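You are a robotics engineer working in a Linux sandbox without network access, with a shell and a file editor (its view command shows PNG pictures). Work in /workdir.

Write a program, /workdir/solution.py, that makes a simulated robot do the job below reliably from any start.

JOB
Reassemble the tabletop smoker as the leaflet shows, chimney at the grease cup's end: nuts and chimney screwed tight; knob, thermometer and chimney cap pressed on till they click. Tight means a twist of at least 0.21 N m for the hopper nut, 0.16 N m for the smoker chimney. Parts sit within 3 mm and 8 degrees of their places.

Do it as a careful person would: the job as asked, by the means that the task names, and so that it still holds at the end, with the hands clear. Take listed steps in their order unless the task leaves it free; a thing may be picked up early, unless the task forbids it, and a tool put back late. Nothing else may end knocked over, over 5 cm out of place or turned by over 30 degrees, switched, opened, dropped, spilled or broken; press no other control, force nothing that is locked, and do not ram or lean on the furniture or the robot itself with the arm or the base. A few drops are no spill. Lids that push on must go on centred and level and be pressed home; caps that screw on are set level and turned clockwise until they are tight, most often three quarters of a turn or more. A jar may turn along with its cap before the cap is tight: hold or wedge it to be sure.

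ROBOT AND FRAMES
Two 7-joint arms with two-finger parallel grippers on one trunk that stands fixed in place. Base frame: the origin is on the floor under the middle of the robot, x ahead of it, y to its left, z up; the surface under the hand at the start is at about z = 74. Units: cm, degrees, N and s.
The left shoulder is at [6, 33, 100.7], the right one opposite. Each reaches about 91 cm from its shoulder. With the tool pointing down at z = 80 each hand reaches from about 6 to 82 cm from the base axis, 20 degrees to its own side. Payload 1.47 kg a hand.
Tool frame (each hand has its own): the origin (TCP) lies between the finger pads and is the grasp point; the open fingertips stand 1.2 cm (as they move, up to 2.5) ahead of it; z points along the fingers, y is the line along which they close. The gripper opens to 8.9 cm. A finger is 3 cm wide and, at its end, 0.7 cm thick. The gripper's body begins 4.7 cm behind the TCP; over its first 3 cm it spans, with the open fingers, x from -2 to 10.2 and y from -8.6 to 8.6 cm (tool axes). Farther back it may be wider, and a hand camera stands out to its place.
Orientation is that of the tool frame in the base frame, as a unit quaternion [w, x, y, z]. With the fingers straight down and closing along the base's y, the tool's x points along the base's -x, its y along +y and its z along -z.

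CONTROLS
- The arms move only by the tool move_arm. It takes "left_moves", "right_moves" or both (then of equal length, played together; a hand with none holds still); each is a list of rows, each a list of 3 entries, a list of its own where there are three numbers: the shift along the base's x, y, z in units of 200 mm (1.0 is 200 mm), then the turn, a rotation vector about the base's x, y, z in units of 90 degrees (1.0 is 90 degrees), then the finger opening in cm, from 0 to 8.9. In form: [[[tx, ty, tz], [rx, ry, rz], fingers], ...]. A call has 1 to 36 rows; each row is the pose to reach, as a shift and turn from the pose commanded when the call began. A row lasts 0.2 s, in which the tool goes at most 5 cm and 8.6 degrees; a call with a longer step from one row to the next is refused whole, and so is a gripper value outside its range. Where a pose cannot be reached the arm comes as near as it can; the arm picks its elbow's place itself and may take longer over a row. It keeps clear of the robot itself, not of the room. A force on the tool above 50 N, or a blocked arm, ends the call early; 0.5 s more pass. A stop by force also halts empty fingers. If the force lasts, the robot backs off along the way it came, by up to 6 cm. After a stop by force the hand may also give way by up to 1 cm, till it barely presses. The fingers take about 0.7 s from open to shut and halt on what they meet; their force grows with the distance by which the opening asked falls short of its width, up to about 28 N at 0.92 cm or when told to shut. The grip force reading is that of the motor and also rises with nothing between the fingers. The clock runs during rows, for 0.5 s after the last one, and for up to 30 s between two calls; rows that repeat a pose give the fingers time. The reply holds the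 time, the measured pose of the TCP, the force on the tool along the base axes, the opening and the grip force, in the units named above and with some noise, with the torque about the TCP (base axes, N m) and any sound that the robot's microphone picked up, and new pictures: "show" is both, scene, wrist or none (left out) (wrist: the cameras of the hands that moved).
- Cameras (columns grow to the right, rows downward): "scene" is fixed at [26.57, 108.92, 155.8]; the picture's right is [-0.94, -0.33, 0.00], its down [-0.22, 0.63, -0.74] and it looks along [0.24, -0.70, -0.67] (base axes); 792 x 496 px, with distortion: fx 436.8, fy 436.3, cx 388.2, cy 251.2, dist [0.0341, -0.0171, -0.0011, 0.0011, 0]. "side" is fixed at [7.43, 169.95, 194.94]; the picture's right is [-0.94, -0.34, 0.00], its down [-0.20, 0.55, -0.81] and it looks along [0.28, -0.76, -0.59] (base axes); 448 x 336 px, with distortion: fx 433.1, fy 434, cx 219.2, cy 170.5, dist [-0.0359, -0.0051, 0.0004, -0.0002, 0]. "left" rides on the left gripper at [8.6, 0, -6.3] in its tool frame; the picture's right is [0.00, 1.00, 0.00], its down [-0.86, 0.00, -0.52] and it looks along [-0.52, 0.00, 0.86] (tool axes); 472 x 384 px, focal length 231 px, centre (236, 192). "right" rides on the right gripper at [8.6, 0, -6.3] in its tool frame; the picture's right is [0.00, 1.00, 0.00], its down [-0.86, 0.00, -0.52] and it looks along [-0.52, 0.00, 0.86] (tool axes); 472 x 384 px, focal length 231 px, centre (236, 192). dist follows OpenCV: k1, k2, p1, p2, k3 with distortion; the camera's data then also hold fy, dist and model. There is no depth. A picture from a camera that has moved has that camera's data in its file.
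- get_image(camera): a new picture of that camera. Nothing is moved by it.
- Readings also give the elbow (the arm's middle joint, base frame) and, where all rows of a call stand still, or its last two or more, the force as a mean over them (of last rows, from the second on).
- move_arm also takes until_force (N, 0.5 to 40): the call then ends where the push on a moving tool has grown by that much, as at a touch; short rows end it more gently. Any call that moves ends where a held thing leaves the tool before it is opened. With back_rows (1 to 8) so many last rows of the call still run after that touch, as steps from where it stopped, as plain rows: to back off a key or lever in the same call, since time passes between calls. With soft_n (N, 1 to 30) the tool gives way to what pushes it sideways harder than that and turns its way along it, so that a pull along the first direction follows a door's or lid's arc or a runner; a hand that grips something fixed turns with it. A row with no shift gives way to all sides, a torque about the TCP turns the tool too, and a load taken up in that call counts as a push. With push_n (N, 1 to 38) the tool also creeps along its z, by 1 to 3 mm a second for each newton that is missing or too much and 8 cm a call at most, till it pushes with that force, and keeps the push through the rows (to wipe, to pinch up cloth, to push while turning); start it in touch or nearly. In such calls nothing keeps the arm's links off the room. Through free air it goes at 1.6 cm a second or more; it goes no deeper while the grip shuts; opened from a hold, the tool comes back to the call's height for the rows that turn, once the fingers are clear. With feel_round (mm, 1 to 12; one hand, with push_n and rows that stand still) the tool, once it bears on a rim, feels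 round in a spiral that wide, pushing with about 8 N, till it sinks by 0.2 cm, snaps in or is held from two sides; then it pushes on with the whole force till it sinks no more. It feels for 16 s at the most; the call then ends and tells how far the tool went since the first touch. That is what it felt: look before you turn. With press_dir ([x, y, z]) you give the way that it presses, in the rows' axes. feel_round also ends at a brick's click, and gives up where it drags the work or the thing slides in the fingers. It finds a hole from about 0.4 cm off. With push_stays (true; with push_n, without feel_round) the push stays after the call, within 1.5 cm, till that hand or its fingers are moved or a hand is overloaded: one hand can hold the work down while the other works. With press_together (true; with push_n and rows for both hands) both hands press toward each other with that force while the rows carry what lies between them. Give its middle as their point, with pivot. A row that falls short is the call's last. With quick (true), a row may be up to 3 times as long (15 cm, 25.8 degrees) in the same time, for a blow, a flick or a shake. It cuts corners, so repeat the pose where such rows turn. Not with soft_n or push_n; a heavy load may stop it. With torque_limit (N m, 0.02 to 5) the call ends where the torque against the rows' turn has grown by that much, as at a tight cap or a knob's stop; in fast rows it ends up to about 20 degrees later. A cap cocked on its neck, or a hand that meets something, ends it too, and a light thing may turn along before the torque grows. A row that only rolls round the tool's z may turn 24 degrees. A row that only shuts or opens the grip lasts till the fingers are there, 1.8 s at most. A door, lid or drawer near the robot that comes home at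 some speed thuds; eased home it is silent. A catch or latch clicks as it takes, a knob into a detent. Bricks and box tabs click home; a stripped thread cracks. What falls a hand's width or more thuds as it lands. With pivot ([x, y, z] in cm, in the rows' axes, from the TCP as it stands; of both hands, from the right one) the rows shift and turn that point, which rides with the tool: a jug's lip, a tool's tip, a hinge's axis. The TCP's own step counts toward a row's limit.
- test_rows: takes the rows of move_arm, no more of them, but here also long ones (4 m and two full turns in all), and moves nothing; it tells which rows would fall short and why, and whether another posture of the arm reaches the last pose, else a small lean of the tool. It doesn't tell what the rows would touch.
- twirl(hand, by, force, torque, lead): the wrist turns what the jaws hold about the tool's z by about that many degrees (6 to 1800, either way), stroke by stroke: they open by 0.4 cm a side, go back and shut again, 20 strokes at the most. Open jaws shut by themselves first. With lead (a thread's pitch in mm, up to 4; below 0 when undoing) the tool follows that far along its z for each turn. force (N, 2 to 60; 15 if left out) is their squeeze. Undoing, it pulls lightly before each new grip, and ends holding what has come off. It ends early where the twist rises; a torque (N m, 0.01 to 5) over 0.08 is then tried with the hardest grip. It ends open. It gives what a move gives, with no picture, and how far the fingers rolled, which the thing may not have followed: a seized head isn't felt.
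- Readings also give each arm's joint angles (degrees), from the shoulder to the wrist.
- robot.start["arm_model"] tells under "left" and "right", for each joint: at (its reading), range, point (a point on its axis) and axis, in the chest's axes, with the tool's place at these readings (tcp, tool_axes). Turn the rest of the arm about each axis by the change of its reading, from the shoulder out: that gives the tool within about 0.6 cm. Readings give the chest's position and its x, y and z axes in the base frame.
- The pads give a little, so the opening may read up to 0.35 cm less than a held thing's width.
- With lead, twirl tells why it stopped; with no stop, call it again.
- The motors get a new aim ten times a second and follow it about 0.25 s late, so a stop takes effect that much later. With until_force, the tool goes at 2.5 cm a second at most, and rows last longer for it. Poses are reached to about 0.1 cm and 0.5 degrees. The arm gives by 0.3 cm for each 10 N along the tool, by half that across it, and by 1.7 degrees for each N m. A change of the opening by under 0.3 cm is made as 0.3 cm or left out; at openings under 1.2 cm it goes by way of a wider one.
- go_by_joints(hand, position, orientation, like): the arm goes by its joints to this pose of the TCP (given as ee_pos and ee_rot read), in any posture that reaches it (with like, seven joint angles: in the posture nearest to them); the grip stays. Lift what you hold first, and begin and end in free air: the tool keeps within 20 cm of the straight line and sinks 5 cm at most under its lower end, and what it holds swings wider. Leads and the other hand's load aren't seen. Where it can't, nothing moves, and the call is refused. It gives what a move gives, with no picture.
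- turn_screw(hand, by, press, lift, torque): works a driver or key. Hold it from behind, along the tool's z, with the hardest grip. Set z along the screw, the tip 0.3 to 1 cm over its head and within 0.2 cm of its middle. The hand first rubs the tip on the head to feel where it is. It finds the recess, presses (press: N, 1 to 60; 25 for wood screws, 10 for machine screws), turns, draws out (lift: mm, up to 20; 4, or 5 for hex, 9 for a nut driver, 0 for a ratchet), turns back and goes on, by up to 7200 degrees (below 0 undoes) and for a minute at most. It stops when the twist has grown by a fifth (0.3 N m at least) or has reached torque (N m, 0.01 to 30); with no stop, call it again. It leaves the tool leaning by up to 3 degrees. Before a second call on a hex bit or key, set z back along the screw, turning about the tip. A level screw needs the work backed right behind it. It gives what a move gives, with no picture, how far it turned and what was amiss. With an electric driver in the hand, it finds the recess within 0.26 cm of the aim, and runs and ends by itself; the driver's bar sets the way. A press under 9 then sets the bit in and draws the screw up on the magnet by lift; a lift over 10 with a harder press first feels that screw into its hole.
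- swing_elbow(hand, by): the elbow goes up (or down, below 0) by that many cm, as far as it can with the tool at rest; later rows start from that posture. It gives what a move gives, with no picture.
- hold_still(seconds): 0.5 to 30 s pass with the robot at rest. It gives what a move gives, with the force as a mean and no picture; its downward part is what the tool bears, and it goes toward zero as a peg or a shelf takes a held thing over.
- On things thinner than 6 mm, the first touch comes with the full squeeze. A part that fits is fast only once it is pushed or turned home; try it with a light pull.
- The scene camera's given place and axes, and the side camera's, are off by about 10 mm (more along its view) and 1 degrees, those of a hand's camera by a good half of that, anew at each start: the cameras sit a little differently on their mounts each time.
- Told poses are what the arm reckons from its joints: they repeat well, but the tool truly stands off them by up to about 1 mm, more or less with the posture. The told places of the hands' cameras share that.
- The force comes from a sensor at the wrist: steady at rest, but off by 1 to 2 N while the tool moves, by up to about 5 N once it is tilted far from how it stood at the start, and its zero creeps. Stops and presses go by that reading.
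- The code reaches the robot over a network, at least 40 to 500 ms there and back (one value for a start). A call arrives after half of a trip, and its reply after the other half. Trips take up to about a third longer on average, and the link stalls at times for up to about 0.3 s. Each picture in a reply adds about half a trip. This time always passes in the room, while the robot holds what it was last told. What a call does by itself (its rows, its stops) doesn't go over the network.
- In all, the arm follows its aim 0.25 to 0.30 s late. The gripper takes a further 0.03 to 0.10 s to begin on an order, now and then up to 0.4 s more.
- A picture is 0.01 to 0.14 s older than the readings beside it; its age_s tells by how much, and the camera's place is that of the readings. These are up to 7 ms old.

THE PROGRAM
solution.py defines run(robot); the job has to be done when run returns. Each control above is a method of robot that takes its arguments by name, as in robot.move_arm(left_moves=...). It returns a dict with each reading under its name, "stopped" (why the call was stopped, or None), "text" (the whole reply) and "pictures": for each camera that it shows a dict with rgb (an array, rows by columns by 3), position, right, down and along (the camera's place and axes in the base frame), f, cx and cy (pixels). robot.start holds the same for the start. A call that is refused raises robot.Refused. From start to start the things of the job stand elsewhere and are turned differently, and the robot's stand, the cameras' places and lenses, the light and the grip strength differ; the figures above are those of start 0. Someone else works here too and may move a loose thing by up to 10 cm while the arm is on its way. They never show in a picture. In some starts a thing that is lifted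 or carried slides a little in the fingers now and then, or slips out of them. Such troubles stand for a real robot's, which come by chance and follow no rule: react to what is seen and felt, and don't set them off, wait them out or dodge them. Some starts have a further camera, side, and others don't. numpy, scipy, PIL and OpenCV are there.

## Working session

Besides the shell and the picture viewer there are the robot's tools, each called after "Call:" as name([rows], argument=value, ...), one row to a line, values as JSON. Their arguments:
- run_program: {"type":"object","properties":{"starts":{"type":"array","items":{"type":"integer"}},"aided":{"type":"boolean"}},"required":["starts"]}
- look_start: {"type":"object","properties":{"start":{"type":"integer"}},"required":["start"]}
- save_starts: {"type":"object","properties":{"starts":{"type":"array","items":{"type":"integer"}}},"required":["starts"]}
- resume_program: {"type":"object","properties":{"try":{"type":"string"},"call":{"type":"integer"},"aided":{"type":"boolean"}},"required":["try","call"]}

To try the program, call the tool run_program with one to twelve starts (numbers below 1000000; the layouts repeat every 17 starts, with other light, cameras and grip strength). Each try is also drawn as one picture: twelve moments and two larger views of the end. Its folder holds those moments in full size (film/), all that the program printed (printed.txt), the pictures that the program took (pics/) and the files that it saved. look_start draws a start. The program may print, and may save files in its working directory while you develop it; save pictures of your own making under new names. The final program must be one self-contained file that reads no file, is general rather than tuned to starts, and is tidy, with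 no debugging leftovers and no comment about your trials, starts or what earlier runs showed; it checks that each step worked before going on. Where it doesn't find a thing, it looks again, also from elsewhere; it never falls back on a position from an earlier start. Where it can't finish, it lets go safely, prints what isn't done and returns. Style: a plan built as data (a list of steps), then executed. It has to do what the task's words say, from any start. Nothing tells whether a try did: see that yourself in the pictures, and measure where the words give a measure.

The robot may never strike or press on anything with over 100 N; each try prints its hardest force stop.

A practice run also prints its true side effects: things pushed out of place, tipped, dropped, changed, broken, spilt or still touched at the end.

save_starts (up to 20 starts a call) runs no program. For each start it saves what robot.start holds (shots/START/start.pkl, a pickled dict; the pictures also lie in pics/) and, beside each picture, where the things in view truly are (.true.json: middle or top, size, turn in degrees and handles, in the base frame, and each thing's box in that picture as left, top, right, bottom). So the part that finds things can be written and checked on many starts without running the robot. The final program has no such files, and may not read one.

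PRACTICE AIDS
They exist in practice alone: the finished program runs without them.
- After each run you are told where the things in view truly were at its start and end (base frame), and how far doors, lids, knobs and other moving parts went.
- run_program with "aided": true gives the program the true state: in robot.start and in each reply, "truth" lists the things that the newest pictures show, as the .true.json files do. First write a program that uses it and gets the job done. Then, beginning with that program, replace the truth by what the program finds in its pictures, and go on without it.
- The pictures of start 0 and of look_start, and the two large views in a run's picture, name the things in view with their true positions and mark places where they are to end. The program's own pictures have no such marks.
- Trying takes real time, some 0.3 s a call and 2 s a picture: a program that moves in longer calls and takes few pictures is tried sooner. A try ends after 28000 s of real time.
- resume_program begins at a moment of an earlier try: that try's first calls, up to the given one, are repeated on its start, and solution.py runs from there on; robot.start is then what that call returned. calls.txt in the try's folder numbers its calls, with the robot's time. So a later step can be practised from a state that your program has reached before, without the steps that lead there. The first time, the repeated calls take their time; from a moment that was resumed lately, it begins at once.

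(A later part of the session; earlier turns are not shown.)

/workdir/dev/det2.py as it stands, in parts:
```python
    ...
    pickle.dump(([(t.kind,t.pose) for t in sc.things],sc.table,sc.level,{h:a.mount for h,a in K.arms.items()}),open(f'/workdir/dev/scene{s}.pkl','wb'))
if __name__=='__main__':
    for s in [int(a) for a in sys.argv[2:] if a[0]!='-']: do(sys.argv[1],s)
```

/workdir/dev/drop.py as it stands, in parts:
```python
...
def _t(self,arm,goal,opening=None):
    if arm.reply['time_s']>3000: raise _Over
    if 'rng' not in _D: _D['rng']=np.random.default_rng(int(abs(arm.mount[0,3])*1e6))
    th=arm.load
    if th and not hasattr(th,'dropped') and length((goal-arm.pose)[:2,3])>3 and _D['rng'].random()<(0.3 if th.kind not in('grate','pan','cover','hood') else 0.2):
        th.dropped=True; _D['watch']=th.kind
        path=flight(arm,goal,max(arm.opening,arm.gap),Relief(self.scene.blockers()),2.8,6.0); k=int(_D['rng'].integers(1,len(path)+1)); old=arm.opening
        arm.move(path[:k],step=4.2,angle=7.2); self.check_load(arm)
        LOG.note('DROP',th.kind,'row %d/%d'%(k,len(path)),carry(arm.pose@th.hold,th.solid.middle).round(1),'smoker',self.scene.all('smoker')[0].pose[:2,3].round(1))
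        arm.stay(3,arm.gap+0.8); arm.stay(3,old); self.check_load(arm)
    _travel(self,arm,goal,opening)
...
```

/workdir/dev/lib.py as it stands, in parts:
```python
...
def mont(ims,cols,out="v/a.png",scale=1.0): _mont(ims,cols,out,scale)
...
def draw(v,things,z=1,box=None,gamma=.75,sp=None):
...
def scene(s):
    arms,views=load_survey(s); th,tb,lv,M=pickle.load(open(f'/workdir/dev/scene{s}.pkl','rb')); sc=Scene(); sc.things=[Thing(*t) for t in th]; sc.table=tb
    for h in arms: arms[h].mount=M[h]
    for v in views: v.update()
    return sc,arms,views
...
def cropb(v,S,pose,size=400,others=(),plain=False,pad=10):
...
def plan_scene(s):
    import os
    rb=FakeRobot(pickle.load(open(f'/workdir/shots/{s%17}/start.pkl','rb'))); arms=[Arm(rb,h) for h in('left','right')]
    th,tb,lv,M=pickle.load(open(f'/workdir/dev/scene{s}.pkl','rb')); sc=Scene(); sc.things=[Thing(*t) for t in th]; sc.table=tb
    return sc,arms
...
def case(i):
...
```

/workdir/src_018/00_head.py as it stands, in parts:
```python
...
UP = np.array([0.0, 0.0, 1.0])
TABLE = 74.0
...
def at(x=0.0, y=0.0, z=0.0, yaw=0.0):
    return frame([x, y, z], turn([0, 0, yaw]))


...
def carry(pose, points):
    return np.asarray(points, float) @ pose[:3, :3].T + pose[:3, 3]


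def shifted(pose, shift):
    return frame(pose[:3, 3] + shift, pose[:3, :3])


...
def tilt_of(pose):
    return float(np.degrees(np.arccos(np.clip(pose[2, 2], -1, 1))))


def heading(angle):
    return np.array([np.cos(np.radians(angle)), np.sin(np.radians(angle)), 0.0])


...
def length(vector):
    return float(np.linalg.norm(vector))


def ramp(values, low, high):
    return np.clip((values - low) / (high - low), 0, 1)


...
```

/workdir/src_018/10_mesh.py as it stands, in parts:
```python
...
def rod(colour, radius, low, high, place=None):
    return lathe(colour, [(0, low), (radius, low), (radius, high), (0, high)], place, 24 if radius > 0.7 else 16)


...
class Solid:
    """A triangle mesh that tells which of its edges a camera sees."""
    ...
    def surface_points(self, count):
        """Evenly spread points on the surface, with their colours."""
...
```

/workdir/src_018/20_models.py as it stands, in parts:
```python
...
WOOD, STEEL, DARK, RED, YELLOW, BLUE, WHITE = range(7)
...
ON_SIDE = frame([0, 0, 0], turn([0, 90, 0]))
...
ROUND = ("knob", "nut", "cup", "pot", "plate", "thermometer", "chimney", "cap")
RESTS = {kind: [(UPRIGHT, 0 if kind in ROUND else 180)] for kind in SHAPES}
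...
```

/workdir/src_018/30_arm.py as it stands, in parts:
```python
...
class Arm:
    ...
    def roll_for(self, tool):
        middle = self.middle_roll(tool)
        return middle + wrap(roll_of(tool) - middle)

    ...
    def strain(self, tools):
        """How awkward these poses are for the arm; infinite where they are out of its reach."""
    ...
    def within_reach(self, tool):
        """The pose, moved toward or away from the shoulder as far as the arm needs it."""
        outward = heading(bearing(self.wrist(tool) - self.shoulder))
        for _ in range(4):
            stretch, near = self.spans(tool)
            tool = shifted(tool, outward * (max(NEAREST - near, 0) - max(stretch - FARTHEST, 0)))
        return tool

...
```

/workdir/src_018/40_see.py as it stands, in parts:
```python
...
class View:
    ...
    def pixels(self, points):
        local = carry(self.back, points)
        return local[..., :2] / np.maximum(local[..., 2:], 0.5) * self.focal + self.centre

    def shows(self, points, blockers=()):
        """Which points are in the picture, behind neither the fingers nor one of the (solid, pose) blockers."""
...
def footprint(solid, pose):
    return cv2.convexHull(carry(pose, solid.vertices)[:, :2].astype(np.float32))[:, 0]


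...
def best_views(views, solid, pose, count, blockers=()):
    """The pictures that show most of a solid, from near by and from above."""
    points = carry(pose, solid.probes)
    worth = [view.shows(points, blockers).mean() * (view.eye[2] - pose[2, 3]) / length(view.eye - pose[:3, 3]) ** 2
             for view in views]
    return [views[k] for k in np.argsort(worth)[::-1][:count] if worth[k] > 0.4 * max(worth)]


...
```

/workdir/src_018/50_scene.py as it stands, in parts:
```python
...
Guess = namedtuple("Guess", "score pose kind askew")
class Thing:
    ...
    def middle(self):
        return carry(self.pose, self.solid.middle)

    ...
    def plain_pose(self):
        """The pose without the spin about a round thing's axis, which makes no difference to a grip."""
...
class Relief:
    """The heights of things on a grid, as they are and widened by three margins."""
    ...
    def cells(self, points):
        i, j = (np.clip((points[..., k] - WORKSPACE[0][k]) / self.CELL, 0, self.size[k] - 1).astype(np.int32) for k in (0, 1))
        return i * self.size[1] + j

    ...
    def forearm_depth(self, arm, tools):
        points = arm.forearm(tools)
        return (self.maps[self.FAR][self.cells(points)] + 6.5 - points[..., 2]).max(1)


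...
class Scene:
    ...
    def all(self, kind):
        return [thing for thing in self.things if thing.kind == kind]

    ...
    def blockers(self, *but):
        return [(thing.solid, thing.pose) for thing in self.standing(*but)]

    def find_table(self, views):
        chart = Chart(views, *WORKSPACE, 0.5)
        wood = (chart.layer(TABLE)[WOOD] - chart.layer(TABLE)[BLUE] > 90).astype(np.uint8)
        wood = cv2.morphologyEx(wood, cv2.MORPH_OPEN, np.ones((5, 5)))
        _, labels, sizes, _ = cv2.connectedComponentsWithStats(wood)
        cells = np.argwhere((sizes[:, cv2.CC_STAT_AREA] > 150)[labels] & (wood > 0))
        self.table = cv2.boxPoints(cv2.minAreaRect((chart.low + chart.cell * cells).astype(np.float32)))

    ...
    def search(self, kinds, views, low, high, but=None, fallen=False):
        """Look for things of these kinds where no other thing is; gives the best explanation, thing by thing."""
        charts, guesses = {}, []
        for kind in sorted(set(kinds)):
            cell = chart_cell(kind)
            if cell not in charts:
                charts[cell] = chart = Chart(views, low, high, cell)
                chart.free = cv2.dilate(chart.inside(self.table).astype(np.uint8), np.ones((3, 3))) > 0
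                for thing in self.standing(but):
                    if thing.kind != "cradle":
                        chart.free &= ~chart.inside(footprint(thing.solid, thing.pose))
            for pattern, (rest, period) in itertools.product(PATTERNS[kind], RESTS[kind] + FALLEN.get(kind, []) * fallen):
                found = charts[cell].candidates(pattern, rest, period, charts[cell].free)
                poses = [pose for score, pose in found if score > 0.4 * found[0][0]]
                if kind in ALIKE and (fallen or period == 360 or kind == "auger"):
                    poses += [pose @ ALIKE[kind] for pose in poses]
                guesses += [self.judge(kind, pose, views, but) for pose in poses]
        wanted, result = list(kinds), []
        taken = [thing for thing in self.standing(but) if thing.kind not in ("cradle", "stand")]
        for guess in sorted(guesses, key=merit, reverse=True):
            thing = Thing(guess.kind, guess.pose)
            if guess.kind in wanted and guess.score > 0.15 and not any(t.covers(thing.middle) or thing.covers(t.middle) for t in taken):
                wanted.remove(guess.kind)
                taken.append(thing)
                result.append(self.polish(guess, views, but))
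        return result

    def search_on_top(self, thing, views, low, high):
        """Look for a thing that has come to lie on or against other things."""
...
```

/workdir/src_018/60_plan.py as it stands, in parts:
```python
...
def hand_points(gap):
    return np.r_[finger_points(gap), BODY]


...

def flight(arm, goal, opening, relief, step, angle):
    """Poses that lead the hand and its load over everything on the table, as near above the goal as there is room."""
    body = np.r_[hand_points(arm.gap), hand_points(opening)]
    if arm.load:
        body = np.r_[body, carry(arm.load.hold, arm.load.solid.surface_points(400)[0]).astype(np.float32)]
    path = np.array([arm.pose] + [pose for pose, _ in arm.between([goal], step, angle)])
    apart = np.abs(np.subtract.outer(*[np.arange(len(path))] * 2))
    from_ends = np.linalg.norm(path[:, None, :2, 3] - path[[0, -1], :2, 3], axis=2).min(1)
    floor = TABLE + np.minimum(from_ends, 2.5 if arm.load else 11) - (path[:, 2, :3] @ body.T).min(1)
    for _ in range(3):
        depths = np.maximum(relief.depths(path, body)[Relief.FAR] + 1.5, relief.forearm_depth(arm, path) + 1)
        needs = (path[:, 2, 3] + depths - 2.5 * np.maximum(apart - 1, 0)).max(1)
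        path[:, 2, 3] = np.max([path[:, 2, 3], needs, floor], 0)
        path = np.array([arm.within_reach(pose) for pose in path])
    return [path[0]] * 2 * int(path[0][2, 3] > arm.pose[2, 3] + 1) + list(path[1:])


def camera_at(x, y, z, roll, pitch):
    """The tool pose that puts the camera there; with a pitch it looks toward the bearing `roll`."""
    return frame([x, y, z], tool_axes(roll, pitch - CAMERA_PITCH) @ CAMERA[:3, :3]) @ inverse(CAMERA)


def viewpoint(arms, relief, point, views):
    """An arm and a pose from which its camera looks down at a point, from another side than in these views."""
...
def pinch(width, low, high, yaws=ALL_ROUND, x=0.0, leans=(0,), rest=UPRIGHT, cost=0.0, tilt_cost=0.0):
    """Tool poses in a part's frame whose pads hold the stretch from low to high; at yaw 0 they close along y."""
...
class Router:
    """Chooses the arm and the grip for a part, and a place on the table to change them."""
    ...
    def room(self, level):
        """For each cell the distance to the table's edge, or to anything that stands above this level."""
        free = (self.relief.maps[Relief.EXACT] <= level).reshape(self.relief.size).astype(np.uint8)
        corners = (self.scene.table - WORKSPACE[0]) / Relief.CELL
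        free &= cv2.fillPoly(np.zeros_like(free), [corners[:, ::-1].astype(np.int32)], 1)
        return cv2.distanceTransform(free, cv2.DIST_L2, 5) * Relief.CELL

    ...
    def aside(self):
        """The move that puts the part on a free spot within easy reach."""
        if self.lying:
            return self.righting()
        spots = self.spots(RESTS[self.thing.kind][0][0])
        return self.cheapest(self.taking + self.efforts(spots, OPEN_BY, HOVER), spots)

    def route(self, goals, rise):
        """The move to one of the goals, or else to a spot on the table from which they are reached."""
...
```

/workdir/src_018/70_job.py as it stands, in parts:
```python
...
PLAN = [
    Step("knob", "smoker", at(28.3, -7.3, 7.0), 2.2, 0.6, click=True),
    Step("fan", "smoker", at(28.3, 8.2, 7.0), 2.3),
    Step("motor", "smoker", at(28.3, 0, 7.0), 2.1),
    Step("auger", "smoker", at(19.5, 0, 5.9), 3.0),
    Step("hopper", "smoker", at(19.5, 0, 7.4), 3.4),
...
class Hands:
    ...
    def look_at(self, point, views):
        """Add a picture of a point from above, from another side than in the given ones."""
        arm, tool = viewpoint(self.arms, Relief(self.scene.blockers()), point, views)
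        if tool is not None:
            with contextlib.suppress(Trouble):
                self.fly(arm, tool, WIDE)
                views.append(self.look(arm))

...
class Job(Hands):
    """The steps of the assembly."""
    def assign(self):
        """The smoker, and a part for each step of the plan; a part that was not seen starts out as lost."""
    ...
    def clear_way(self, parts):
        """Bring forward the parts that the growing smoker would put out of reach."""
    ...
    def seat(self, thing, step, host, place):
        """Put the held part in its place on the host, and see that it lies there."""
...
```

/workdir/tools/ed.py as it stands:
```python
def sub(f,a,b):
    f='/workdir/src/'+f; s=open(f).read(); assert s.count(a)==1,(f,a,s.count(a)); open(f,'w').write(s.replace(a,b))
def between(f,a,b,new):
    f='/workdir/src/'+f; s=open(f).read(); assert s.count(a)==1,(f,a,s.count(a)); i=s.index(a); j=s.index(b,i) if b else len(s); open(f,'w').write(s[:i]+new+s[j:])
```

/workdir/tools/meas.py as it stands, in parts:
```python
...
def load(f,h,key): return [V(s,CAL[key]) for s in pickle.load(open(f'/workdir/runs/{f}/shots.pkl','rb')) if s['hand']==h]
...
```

View /workdir/v/a.png

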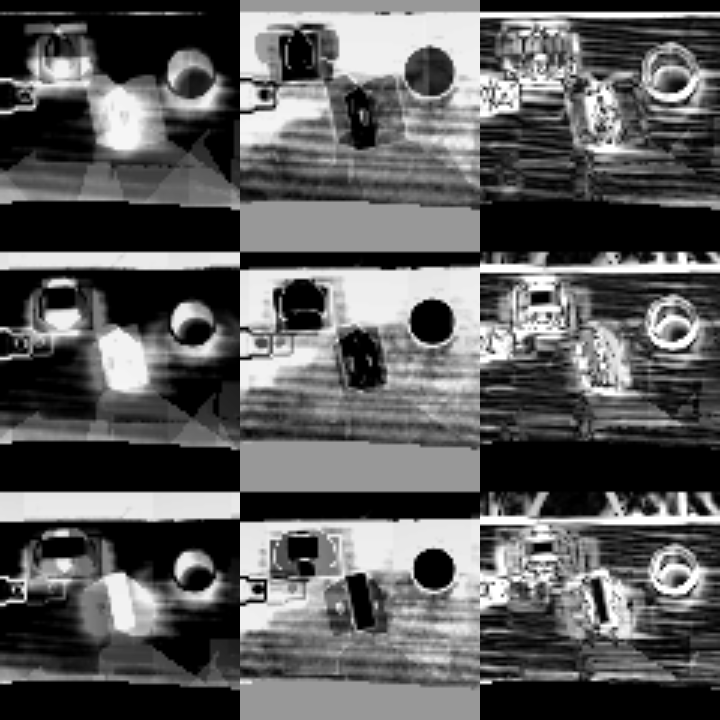

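```bash
cd /workdir && cat dev/slips.py | head -20; python dev/slips.py 2>&1 | cut -c1-200 | tail -40; cat dev/mkcases.py
```

```text
import glob,re,sys,numpy as np
for f in sorted(glob.glob('runs/01[2-9]_start*/log.txt')+glob.glob('runs/0[2-9]?_start*/log.txt')):
    L=open(f).read().split('\n'); g=None; drop=False; last=None; out=[]
    for i,l in enumerate(L):
        m=re.search(r'ee_pos: \[(.*?)\]',l)
        if m: last=np.array(m[1].split(','),float)
        if l.startswith('# gap'): g=last; drop=False
        if l.startswith('# DROP'): drop=True
        if 'TROUBLE' in l and 'slipped' in l and not drop:
            k=l.split()[3]; nxt=[x for x in L[i+1:i+400] if x.startswith(('# TROUBLE','# SEAT','# DOWN','# GAVE'))][:1]
            out.append('%s up%.0f d%.0f %s'%(k,(last-g)[2],np.linalg.norm((last-g)[:2]),'ok' if nxt and nxt[0].startswith(('# SEAT','# DOWN')) else 'BAD'))
    if out: print(f[5:-8],'; '.join(out))
014_start37 auger up11 d4 BAD
014_start45 nut up11 d13 ok; pan up15 d34 BAD
014_start47 knob up2 d0 ok
014_start49 fan up15 d0 BAD
017_start34 hood up20 d44 BAD
017_start37 chimney up10 d10 ok
017_start45 motor up13 d0 ok
017_start47 cover up6 d8 ok; pot up8 d34 ok
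017_start49 cup up5 d3 ok
018_start53 knob up10 d3 BAD; knob up2 d5 ok; guard up18 d26 ok; cover up11 d3 ok
018_start55 motor up15 d9 ok
018_start58 hopper up13 d2 ok; nut up8 d18 BAD; cup up12 d3 BAD; cap up9 d14 BAD; cap up15 d19 ok
018_start61 thermometer up12 d1 ok
018_start64 nut up2 d0 ok; cup up11 d1 BAD; baffle up3 d4 ok
018_start66 baffle up3 d6 BAD
018_start67 motor up13 d0 BAD; motor up8 d3 ok; hopper up15 d24 BAD
from dev.lib import *
import sys
cases=[]
for run,starts in (('018',(51,52,53,54,55,58,59,61,63,64,66,67)),):
  for s in starts:
    truth_now={}; cur=None
    for n,k,d in read(f'/workdir/runs/{run}_start{s}'):
        if n!='keep':
            if isinstance(d,dict) and d.get('truth') and d.get('pictures') is not None:
                tr=d['truth']; tr=tr.get('things',[]) if isinstance(tr,dict) else tr
                by={}
                for o in tr:
                    if o['name'] in KIND or o['name']=='smoker chimney': by.setdefault(KIND.get(o['name'],'chimney'),[]).append((o['centre'],o.get('yaw'),o.get('tilt') or 0))
                for kk,v in by.items(): truth_now[kk]=v
            continue
        if k=='grip' and d['things'][d['thing']][0] in truth_now: truth_now.pop(d['things'][d['thing']][0]); 
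        if k=='grip' and cur is not None and cur['thing']==d['thing'] and 'gripped' not in cur: cur['gripped']=d['things'][d['thing']][1]
        if k=='relocate':
            if cur is None or cur['thing']!=d['thing'] or 'gripped' in cur:
                cur=dict(run=run,s=s,thing=d['thing'],kind=d['things'][d['thing']][0],first=d,stages=[],takes=[]); cases.append(cur)
            cur['stages'].append(d['views']); cur['truth']=truth_now.get(cur['kind'])
        if k=='take' and cur is not None and cur['thing']==d['thing'] and 'gripped' not in cur:
            cur['takes'].append(d['views']); cur['truth']=truth_now.get(cur['kind'])
for i,c in enumerate(cases):
    seen=set(); pool=[]
    for vs in c['stages']:
        for v in vs:
            key=v[1].tobytes()
            if key not in seen: seen.add(key); pool.append(v)
    c['counts']=[len(v) for v in c['stages']]; c['pool']=pool[:17]; c['takes']=c['takes'][:3]; del c['stages']; c['first']['views']=None
pickle.dump(cases,open('dev/cases.pkl','wb')); print(len(cases))
print(' | '.join('%d %d %s %s'%(i,c['s'],c['kind'],'?' if not c['truth'] else 't%s'%c['truth'][0][2]) for i,c in enumerate(cases) if not c['truth'] or c['truth'][0][2]>3))
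```

```bash
cd /workdir && cp -r src src_018b && python - <<'E'
from tools.ed import *
sub('src/50_scene.py','FALLEN.get(kind, []) * fallen','FALLEN.get(kind, []) * bool(fallen)')
E
cat > dev/cands.py <<'E'
from dev.lib import *
import sys
out={}
for i in range(int(sys.argv[1]),100,2):
    t=time.time(); K=case(i); th=K.thing; th.lost=True; th.holder=None; sc=K.scene; views=K.views[:7]
    got=[]; J=Scene.judge
    def j(self,*a,**k):
        g=J(self,*a,**k); got.append(g); return g
    sc.judge=lambda *a,**k:j(sc,*a,**k)
    r=th.solid.radius+20; lo,hi=th.middle[:2]-r,th.middle[:2]+r
    sc.search([th.kind],views,lo,hi,th,True); sc.search_on_top(th,views,lo,hi)
    keep=[]
    for g in sorted(got,key=score_of,reverse=True):
        if g.score>0.18 and not any(length(carry(g.pose,th.solid.middle)-carry(h.pose,th.solid.middle))<0.7 and g.pose[:3,2]@h.pose[:3,2]>0.9 and g.askew==h.askew for h in keep): keep.append(g)
    out[i]=[tuple(g) for g in keep[:25]]
    print(i,th.kind,len(views),len(got),len(keep),'%.0fs'%(time.time()-t),flush=True)
pickle.dump(out,open('dev/cands%s.pkl'%sys.argv[1],'wb'))
E
export OMP_NUM_THREADS=1 OPENBLAS_NUM_THREADS=1; (python -m dev.cands 0 > /tmp/c0.txt 2>&1 &); (python -m dev.cands 1 > /tmp/c1.txt 2>&1 &); sleep 120; cat /tmp/c0.txt /tmp/c1.txt | tr '\n' ';'
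```

```text
0 fan 3 47 17 4s;2 pot 7 116 48 9s;4 pan 3 28 5 2s;6 chimney 3 60 5 3s;8 motor 3 67 15 8s;10 plate 3 68 21 5s;12 thermometer 7 85 11 8s;14 knob 7 88 39 6s;16 fan 3 28 6 4s;18 guard 3 55 10 10s;20 cover 3 39 13 3s;22 plate 3 59 15 5s;24 hood 7 90 17 14s;26 fan 3 37 19 4s;28 cup 3 68 26 6s;30 baffle 3 47 23 6s;32 thermometer 7 90 12 7s;34 motor 3 87 16 11s;1 motor 3 57 18 7s;3 plate 7 58 13 5s;5 thermometer 7 92 8 10s;7 fan 7 48 24 6s;9 pot 3 80 22 6s;11 pan 3 27 6 3s;13 chimney 3 78 5 5s;15 knob 7 80 33 6s;17 guard 3 41 16 5s;19 cover 3 27 10 2s;21 cup 7 62 21 6s;23 grate 3 72 19 28s;25 knob 3 92 31 5s;27 nut 7 92 3 7s;29 pot 3 74 24 5s;31 hood 3 30 2 3s;Traceback (most recent call last):
  File "<stdin>", line 2, in <module>
  File "/workdir/tools/ed.py", line 2, in sub
    f='/workdir/src/'+f; s=open(f).read(); assert s.count(a)==1,(f,a,s.count(a)); open(f,'w').write(s.replace(a,b))
                           ~~~~^^^
FileNotFoundError: [Errno 2] No such file or directory: '/workdir/src/src/50_scene.py'
```

```bash
cd /workdir && cat tools/ed.py dev/plan.py && python - <<'E'
from tools.ed import *
sub('50_scene.py','FALLEN.get(kind, []) * fallen','FALLEN.get(kind, []) * bool(fallen)')
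between('60_plan.py','def flight(','def camera_at(','''def cleared(arm, path, body, relief):
    """The poses, raised till these points of the hand and its load pass over everything on the table."""
    apart = np.abs(np.subtract.outer(*[np.arange(len(path))] * 2))
    from_ends = np.linalg.norm(path[:, None, :2, 3] - path[[0, -1], :2, 3], axis=2).min(1)
    floor = TABLE + np.minimum(from_ends, 2.5 if arm.load else 11) - (path[:, 2, :3] @ body.T).min(1)
    for _ in range(3):
        depths = np.maximum(relief.depths(path, body)[Relief.FAR] + 1.5, relief.forearm_depth(arm, path) + 1)
        needs = (path[:, 2, 3] + depths - 2.5 * np.maximum(apart - 1, 0)).max(1)
        path[:, 2, 3] = np.max([path[:, 2, 3], needs, floor], 0)
        path = np.array([arm.within_reach(pose) for pose in path])
    return path


def bowed(arm, goal, bow, step, angle):
    """Poses from the hand's to the goal that stand off the straight line by `bow` along the middle of the way."""
    far = length(goal[:3, 3] - arm.pose[:3, 3]) + 0.01
    path = np.array([arm.pose] + [pose for pose, _ in arm.between([goal], step * far / (far + 2.5 * length(bow)), angle)])
    path[:, :3, 3] += np.interp(np.linspace(0, 1, len(path)), [0, 0.3, 0.7, 1], [0, 1, 1, 0])[:, None] * bow
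    return path


def hazard(arm, path, relief, table):
    """How much harm a fall of the load would do along a path: more from high up, onto other things or near the edge."""
    points = np.array([carry(tool @ arm.load.hold, arm.load.solid.probes) for tool in path])
    margins = np.array([cv2.pointPolygonTest(table, tuple(middle[:2].tolist()), True) for middle in points.mean(1)])
    harm = 0.15 + ramp(points[..., 2].min(1) - TABLE, 4, 15) + 2 * ramp(margins, 9, 3)
    harm += 0.7 * (relief.maps[Relief.NEAR][relief.cells(points)] > TABLE + 0.5).mean(1) + 0.2 * np.minimum(arm.strain(path), 25)
    return np.linalg.norm(np.diff(path[:, :3, 3], axis=0), axis=1) @ (harm[1:] + harm[:-1]) / 2


def flight(arm, goal, opening, scene, step, angle):
    """Poses that lead the hand over everything on the table, as near above the goal as there is room.
    A load is carried low and round things rather than over them."""
    body, bows, relief = np.r_[hand_points(arm.gap), hand_points(opening)], [0 * UP], scene.airspace()
    if arm.load:
        body = np.r_[body, carry(arm.load.hold, arm.load.solid.surface_points(400)[0]).astype(np.float32)]
        if length((goal - arm.pose)[:2, 3]) > 8:
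            bows += [far * heading(way) for far in (7, 15, 26) for way in range(0, 360, 45)]
    paths = [cleared(arm, bowed(arm, goal, bow, step, angle), body, relief) for bow in bows]
    path = min(paths, key=lambda path: len(paths) > 1 and hazard(arm, np.r_[[arm.pose], path, [goal]], relief, scene.table))
    return [path[0]] * 2 * int(path[0][2, 3] > arm.pose[2, 3] + 1) + list(path[1:])


''')
sub('50_scene.py','''    def find_table(self''','''    def airspace(self):
        """The relief over which the hands travel; a lost thing may lie on top of anything."""
        headroom = max((np.ptp(thing.solid.vertices[:, 2]) + 1 for thing in self.things if thing.lost), default=0)
        relief = Relief(self.blockers())
        relief.maps = [heights + np.float32(headroom) for heights in relief.maps]
        return relief

    def find_table(self''')
sub('70_job.py','''opening, relief, step, angle)
            arrived''','''opening, self.scene, step, angle)
            arrived''')
sub('70_job.py','viewpoint(self.arms, Relief(self.scene.blockers()), point, views)','viewpoint(self.arms, self.scene.airspace(), point, views)')
E
sed -i 's/Relief(self.scene.blockers()),2.8,6.0/self.scene,2.8,6.0/' dev/drop.py; sleep 200; cat /tmp/c0.txt /tmp/c1.txt | wc -l
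```

```text
def sub(f,a,b):
    f='/workdir/src/'+f; s=open(f).read(); assert s.count(a)==1,(f,a,s.count(a)); open(f,'w').write(s.replace(a,b))
def between(f,a,b,new):
    f='/workdir/src/'+f; s=open(f).read(); assert s.count(a)==1,(f,a,s.count(a)); i=s.index(a); j=s.index(b,i) if b else len(s); open(f,'w').write(s[:i]+new+s[j:])
from dev.lib import *
import sys
def do(s):
    sc,arms=plan_scene(s); out=[]; t=time.time()
    job=Job.__new__(Job); job.scene=sc; job.arms=arms; parts=job.assign()
    for th in job.clear_way(parts):
        m=Router(sc,arms,th).aside(); out.append('FWD %s %s%.0f(%.0f)->%s'%(th.kind,m.arm.side[0],length(lean_of(th.plain_pose@m.grip)),m.cost,m.goal[:2,3])); th.pose=m.goal
    for step,th in zip(PLAN,parts):
        kind=step.kind; host=sc.all(step.host)[0]
        goals=[host.pose@step.seat@at(yaw=a) for a in range(0,360,20 if kind in ROUND else RESTS[kind][0][1])]; txt=kind+':'; worst=0
        for hop in range(4):
            try:
                if th.lost: raise Trouble
                m=Router(sc,arms,th).route(goals,step.rise); worst=max(worst,m.cost)
                if np.isinf(m.cost): raise Trouble
                t0=length(lean_of(th.plain_pose@m.grip))
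                th.holder,th.pinch,th.grip=m.arm,m.pinch,m.grip
                m=Router(sc,arms,th).route(goals,step.rise); th.holder=None
            except Trouble: txt+='FAIL'; th.pose=goals[0]; th.holder=None; break
            t1=length(lean_of(m.goal@m.grip)); txt+='%s%s(%.0f)'%(m.arm.side[0],'%.0f'%t0+('/%.0f'%t1 if abs(t1-t0)>3 else '') if t0>1 else '',worst); th.pose=m.goal
            if any(m.goal is g for g in goals): break
        try:
            if step.click: a,tl=Router(sc,arms,th).poke(); txt+='P%s%.0f'%(a.side[0],length(lean_of(tl))) if length(lean_of(tl))>11 else ''
            if step.thread: a,tl,sp=Router(sc,arms,th).stroke(); txt+='S%s%.0f~%d'%(a.side[0],length(lean_of(tl)),sp) if sp<150 else ''
        except Trouble: txt+='NOFASTEN'
        if len(txt)>len(kind)+7 or worst>5 or 'FAIL' in txt: out.append(txt)
    print(s,'%.0fs'%(time.time()-t),' '.join(out),flush=True)
for s in sys.argv[1:]: do(int(s))
100
```

```bash
cd /workdir && ls dev/scene*.pkl | tr '\n' ' ' && cat > dev/fly.py <<'E'
from dev.lib import *
import sys
def do(s):
    sc,arms=plan_scene(s); out=[]; t=time.time(); H=[]
    job=Job.__new__(Job); job.scene=sc; job.arms=arms; parts=job.assign()
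    S=5; im=np.full((110*S,170*S,3),255,np.uint8); rel=Relief(sc.blockers())
    px=lambda p:(int((95-p[1])*S),int((120-p[0])*S))
    for th in sc.things: cv2.fillPoly(im,[np.array([px(p) for p in footprint(th.solid,th.pose)])],(200,200,200))
    cv2.polylines(im,[np.array([px(p) for p in sc.table])],True,(0,0,0))
    for th in job.clear_way(parts): th.pose=Router(sc,arms,th).aside().goal
    for step,th in zip(PLAN,parts):
        kind=step.kind; host=sc.all(step.host)[0]
        goals=[host.pose@step.seat@at(yaw=a) for a in range(0,360,20 if kind in ROUND else RESTS[kind][0][1])]
        for hop in range(4):
            m=Router(sc,arms,th).route(goals,step.rise); a=m.arm
            a.pose=a.aim=shifted(th.plain_pose@m.grip,2*UP); a.roll=a.roll_for(a.pose); a.gap=m.pinch.width; a.opening=a.gap-1.3
            th.holder,th.pinch,th.grip,th.spin,a.load=a,m.pinch,m.grip,np.eye(4),th
            m=Router(sc,arms,th).route(goals,step.rise); goal=shifted(m.goal@m.grip,step.rise*UP)
            t1=time.time(); p=np.array([a.pose]+flight(a,goal,a.gap,sc,2.8,6.0)+[goal]); t1=time.time()-t1
            body=np.r_[hand_points(a.gap),carry(th.hold,th.solid.surface_points(400)[0]).astype(np.float32)]; rel=sc.airspace()
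            q=np.r_[[a.pose],cleared(a,bowed(a,goal,0*UP,2.8,6.0),body,rel),[goal]]
            def at15(p):
                d=np.r_[0,np.cumsum(np.linalg.norm(np.diff(p[:,:3,3],axis=0),axis=1))]; h=np.array([carry(x@th.hold,th.solid.probes)[:,2].min()-74 for x in p])
                u=np.arange(0,d[-1],1.); w=np.exp(-u/22); return d[-1],(np.interp(u,d,h)>10.5)@w/22,np.interp(u,d,h)@w/w.sum()
            H.append(at15(q)+at15(p)+(t1,np.isinf(a.strain(p)).sum(),np.isinf(a.strain(q)).sum()))
            L=[carry(x@th.hold,th.solid.probes) for x in p]
            for u,v in zip(L,L[1:]): h=ramp(v[:,2].min()-74,3,16); cv2.line(im,px(u.mean(0)),px(v.mean(0)),(0,int(200*(1-h)),int(255*h)),2)
            th.holder=a.load=None; th.pose=m.goal
            if any(m.goal is g for g in goals): break
    print(s,np.mean(H,0).round(2),flush=True); return im
mont([do(int(s)) for s in sys.argv[1:]],2,scale=0.8)
E
export OMP_NUM_THREADS=1 OPENBLAS_NUM_THREADS=1; time python -m dev.fly 34 40 46 50
```

```text
dev/scene0.pkl dev/scene1.pkl dev/scene10.pkl dev/scene11.pkl dev/scene12.pkl dev/scene13.pkl dev/scene14.pkl dev/scene15.pkl dev/scene16.pkl dev/scene2.pkl dev/scene3.pkl dev/scene34.pkl dev/scene36.pkl dev/scene37.pkl dev/scene39.pkl dev/scene4.pkl dev/scene40.pkl dev/scene41.pkl dev/scene42.pkl dev/scene45.pkl dev/scene46.pkl dev/scene47.pkl dev/scene49.pkl dev/scene5.pkl dev/scene50.pkl dev/scene6.pkl dev/scene7.pkl dev/scene8.pkl dev/scene9.pkl 34 [47.96  0.37  9.56 50.39  0.28  8.38  0.3   0.    0.05]
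40 [47.19  0.38  9.47 49.91  0.28  8.09  0.29  0.    0.  ]
46 [45.94  0.38  9.42 47.6   0.27  7.89  0.27  0.05  0.05]
50 [45.4   0.38  9.39 46.61  0.28  8.27  0.26  0.    0.05]
real	1m5.202s
user	1m4.760s
sys	0m0.404s
```

View /workdir/v/a.png

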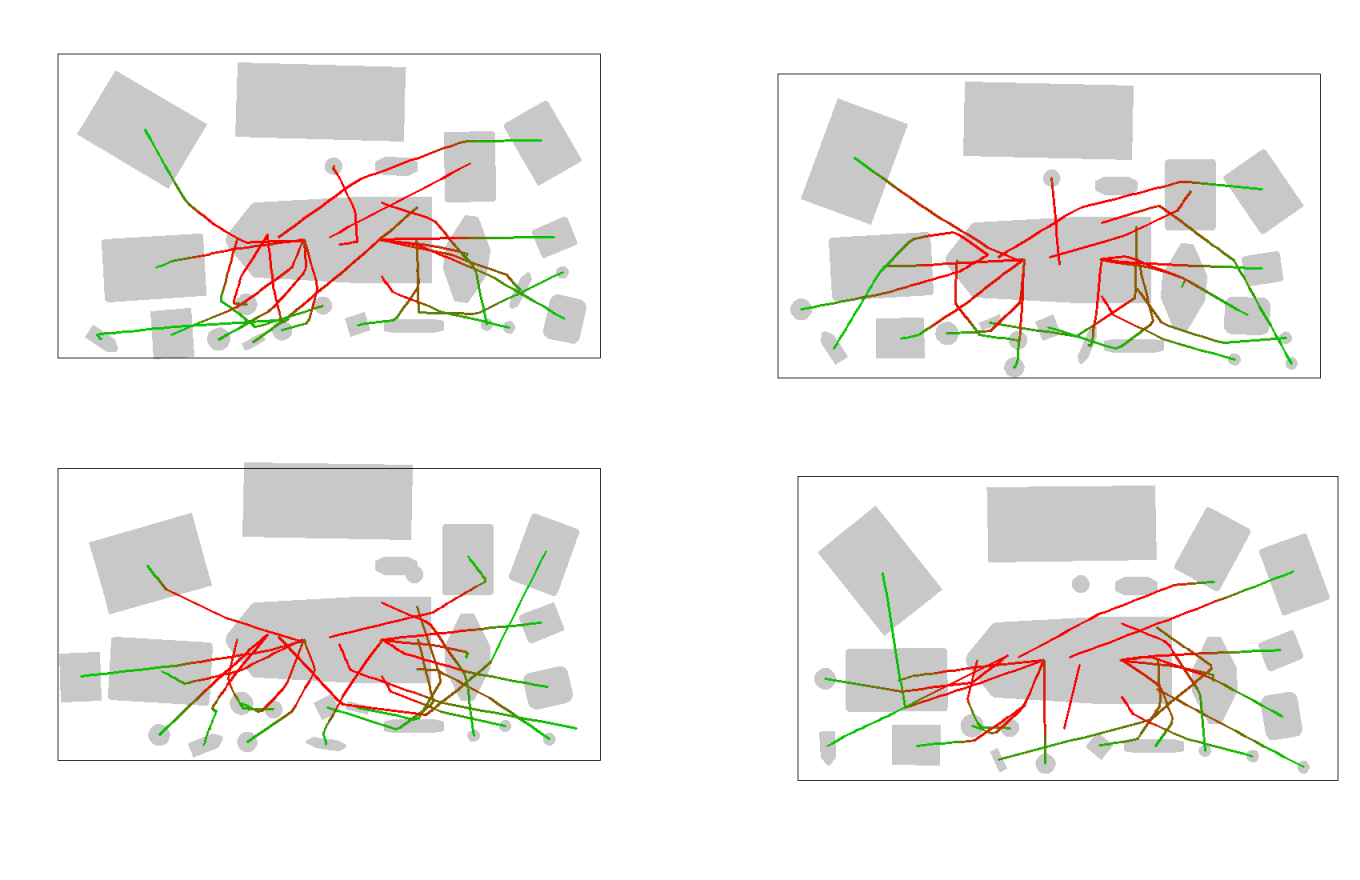

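```bash
cd /workdir && cat > dev/lab.py <<'E'
from dev.lib import *
C={**pickle.load(open('dev/cands0.pkl','rb')),**pickle.load(open('dev/cands1.pkl','rb'))}
def label(K,pose):
    S=K.thing.solid; v=carry(pose,S.vertices); mid=carry(pose,S.middle); box=(v.min(0)+v.max(0))/2
    if K.true:
        c,y,t=K.true; c=np.array(c); t2=tilt_of(pose)
        if K.kind=='auger': t2=t
        if K.kind=='chimney': return None
        ok=min(length(mid-c),length(box-c))<(0.9 if K.kind not in('hood',) else 1.3)
        if K.kind=='fan': return ok and (abs(t2-90)<20)==(abs(t-90)<20)
        return ok and abs(t2-t)<20
    return None
if __name__=='__main__':
  for i in range(100):
    K=case(i); gs=[Guess(*g) for g in C[i]]; gs.sort(key=merit,reverse=True); L=[label(K,g.pose) for g in gs]
    if not L or L[0] is not True:
        g=gs[0] if gs else None
        print(i,K.s,K.kind,len(K.views),len(K.takes),'true',K.true,'top',g and (round(g.score,2),carry(g.pose,K.thing.solid.middle).round(1).tolist(),round(tilt_of(g.pose)),int(g.askew)),'rank',L.index(True) if True in L else None, 'grip' if hasattr(K,'gripped') else '', carry(K.gripped,K.thing.solid.middle).round(1) if hasattr(K,'gripped') and not K.true else '')
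E
python -m dev.lab | sed 's/np.float64//g'
```

```text
2 51 pot 17 3 true ([41.1, 35.9, 76.9], -153.0, 32) top (0.59, [52.5, 26.2, 89.5], 98, 1) rank None grip 
5 51 thermometer 17 3 true None top (0.46, [61.2, 11.0, 94.7], 57, 1) rank None  
6 51 chimney 3 1 true None top ((0.58), [36.4, 68.9, 75.8], 90, 0) rank None  
12 52 thermometer 7 1 true None top (0.53, [56.3, 4.3, 94.7], 57, 1) rank None grip [56.3  4.3 94.7]
13 52 chimney 3 1 true None top ((0.6), [41.2, 64.1, 75.6], 91, 1) rank None grip [41.2 64.  75.7]
14 53 knob 16 1 true ([43.1, 5.1, 75.5], 149.0, 90) top (0.46, [56.5, 14.2, 88.9], 82, 1) rank 1 grip 
27 54 nut 12 1 true ([74.2, -10.5, 89.2], -28.0, 0) top (0.21, [63.0, -17.6, 90.1], 3, 1) rank None grip 
32 54 thermometer 7 1 true None top (0.5, [48.9, 38.5, 75.9], 0, 0) rank None grip [48.9 38.6 75.9]
33 55 fan 17 3 true ([36.0, 2.4, 76.8], 12.0, 0) top (0.57, [55.3, 6.1, 79.7], 19, 1) rank None grip 
36 55 pot 3 1 true ([39.6, 18.1, 75.8], -163.0, 0) top (0.66, [24.3, 19.1, 76.7], 114, 1) rank 2 grip 
39 55 thermometer 17 1 true None top (0.27, [77.2, 23.5, 75.3], 57, 0) rank None grip [71.7 11.3 75.3]
40 55 thermometer 7 1 true None top (0.49, [51.1, 42.7, 75.1], 58, 1) rank None grip [51.1 42.6 74.9]
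41 55 chimney 3 1 true None top ((0.62), [32.8, 58.5, 75.8], 90, 0) rank None  
44 58 nut 6 2 true ([29.8, -22.3, 74.7], 133.0, 0) top (0.37, [44.8, -22.7, 74.7], 0, 0) rank None grip 
46 58 cup 17 3 true ([43.0, 2.9, 76.2], 92.0, 90) top (0.67, [32.0, 38.3, 81.6], 94, 1) rank 3  
47 58 pot 3 1 true ([31.6, 19.1, 75.8], 46.0, 0) top (0.45, [33.5, 37.0, 82.0], 106, 1) rank None grip 
50 58 cap 3 1 true None top (0.73, [37.5, 59.0, 75.2], 0, 0) rank None grip [37.4 59.  75.2]
51 58 cap 3 1 true None top (0.7, [43.8, 46.8, 75.2], 0, 0) rank None grip [43.8 46.7 75.2]
58 59 hood 13 1 true ([81.8, 25.2, 79.5], -102.0, 0) top (0.19, [63.2, 5.4, 91.5], 5, 1) rank None grip 
59 59 thermometer 17 1 true None top (0.46, [31.7, 6.3, 75.1], 58, 1) rank None grip [31.8  6.3 75.3]
64 61 plate 3 1 true ([52.8, 20.2, 82.6], -70.0, 0) top (0.35, [34.2, -1.1, 75.4], 118, 0) rank None grip 
66 61 thermometer 6 1 true None top (0.44, [72.7, 19.2, 75.3], 57, 0) rank None grip [72.8 19.2 75.3]
67 61 chimney 3 1 true None top ((0.52), [38.2, 72.4, 75.8], 90, 0) rank None  
78 64 nut 3 1 true ([59.2, -0.5, 89.2], 132.0, 0) top (0.55, [28.4, -38.5, 74.7], 0, 0) rank None grip 
80 64 cup 7 0 true ([37.1, 26.5, 76.2], 1.0, 90) top (0.61, [20.4, 38.6, 79.8], 82, 1) rank 12  
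83 64 hood 17 0 true ([78.9, 32.3, 78.4], -96.0, 145) top (0.21, [79.8, 30.3, 79.0], 3, 1) rank None  
88 66 plate 3 1 true ([53.1, 7.3, 82.6], 173.0, 0) top (0.34, [31.3, -0.5, 76.0], 0, 0) rank None grip 
91 66 hood 17 1 true ([79.5, 19.5, 78.4], -96.0, 145) top (0.31, [78.1, 19.5, 80.1], 8, 1) rank None  
92 67 thermometer 11 3 true None top (0.37, [84.7, 4.6, 75.3], 57, 0) rank None grip [49.4 13.2 77.3]
95 67 hopper 17 1 true ([67.0, -33.2, 79.5], 82.0, 90) top (0.23, [65.8, -17.8, 86.0], 6, 1) rank None  
96 67 cup 17 3 true ([44.0, 49.2, 76.4], -21.0, 0) top (0.72, [40.9, 32.9, 83.0], 82, 1) rank None  
97 67 pot 6 2 true ([46.8, 24.1, 75.8], 174.0, 180) top (0.55, [57.6, 1.7, 80.1], 96, 1) rank 11 grip 
```

```bash
cd /workdir && cat > dev/t1.py <<'E'
from dev.lab import *
ims=[]
for i in (2,14,33,36,46,47,80,96,97):
    K=case(i); g=max((Guess(*g) for g in C[i]),key=merit); S=K.thing.solid; K.thing.lost=True
    vs=best_views(K.views[:7],S,g.pose,3,K.scene.blockers(K.thing))
    print(i,len(vs),[round(v.shows(carry(g.pose,S.probes),K.scene.blockers(K.thing)).mean(),2) for v in vs])
    ims+=[cv2.resize(cropb(v,S,g.pose,190,pad=16),(190,190)) for v in (vs+vs)[:2]]
mont(ims,6)
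E
python -m dev.t1
```

```text
2 1 [np.float64(1.0)]
14 1 [np.float64(1.0)]
33 3 [np.float64(1.0), np.float64(1.0), np.float64(1.0)]
36 1 [np.float64(1.0)]
46 1 [np.float64(1.0)]
47 2 [np.float64(1.0), np.float64(1.0)]
80 2 [np.float64(1.0), np.float64(0.85)]
96 1 [np.float64(1.0)]
97 2 [np.float64(0.92), np.float64(0.78)]
```

View /workdir/v/a.png

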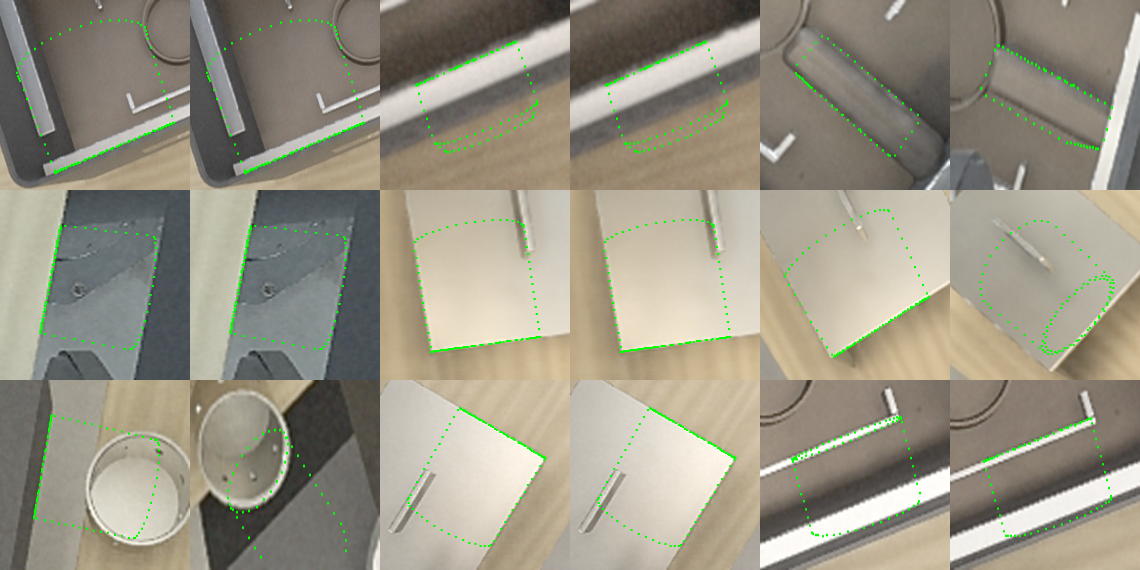

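```bash
cd /workdir && cat > dev/t1.py <<'E'
from dev.lab import *
K=case(33); sm=K.scene.all('smoker')[0]; p=carry(sm.pose,[8,0,4])
vs=[v for v in K.views+sum(K.takes,[]) if v.shows(np.array([p]),K.scene.blockers())[0] or v.shows(np.array([p+2*UP]),K.scene.blockers())[0]]
vs=sorted(vs,key=lambda v:length(v.eye-p))[:6]
T=Solid(rod(DARK,1.0,3.0,13,at(z=3.6)@ON_SIDE))
ims=[]
for v in vs:
    c=v.pixels(np.array([p]))[0]; h=int(8*231/length(v.eye-p)); lo=np.clip(c-h,0,[472,384]).astype(int); hi=np.clip(c+h,0,[472,384]).astype(int)
    ims.append(draw(v,[(sm.solid,sm.pose),(T,sm.pose)],380/(2*h),(lo,hi)))
mont(ims,3)
E
python -m dev.t1
```

```text
(no output)
```

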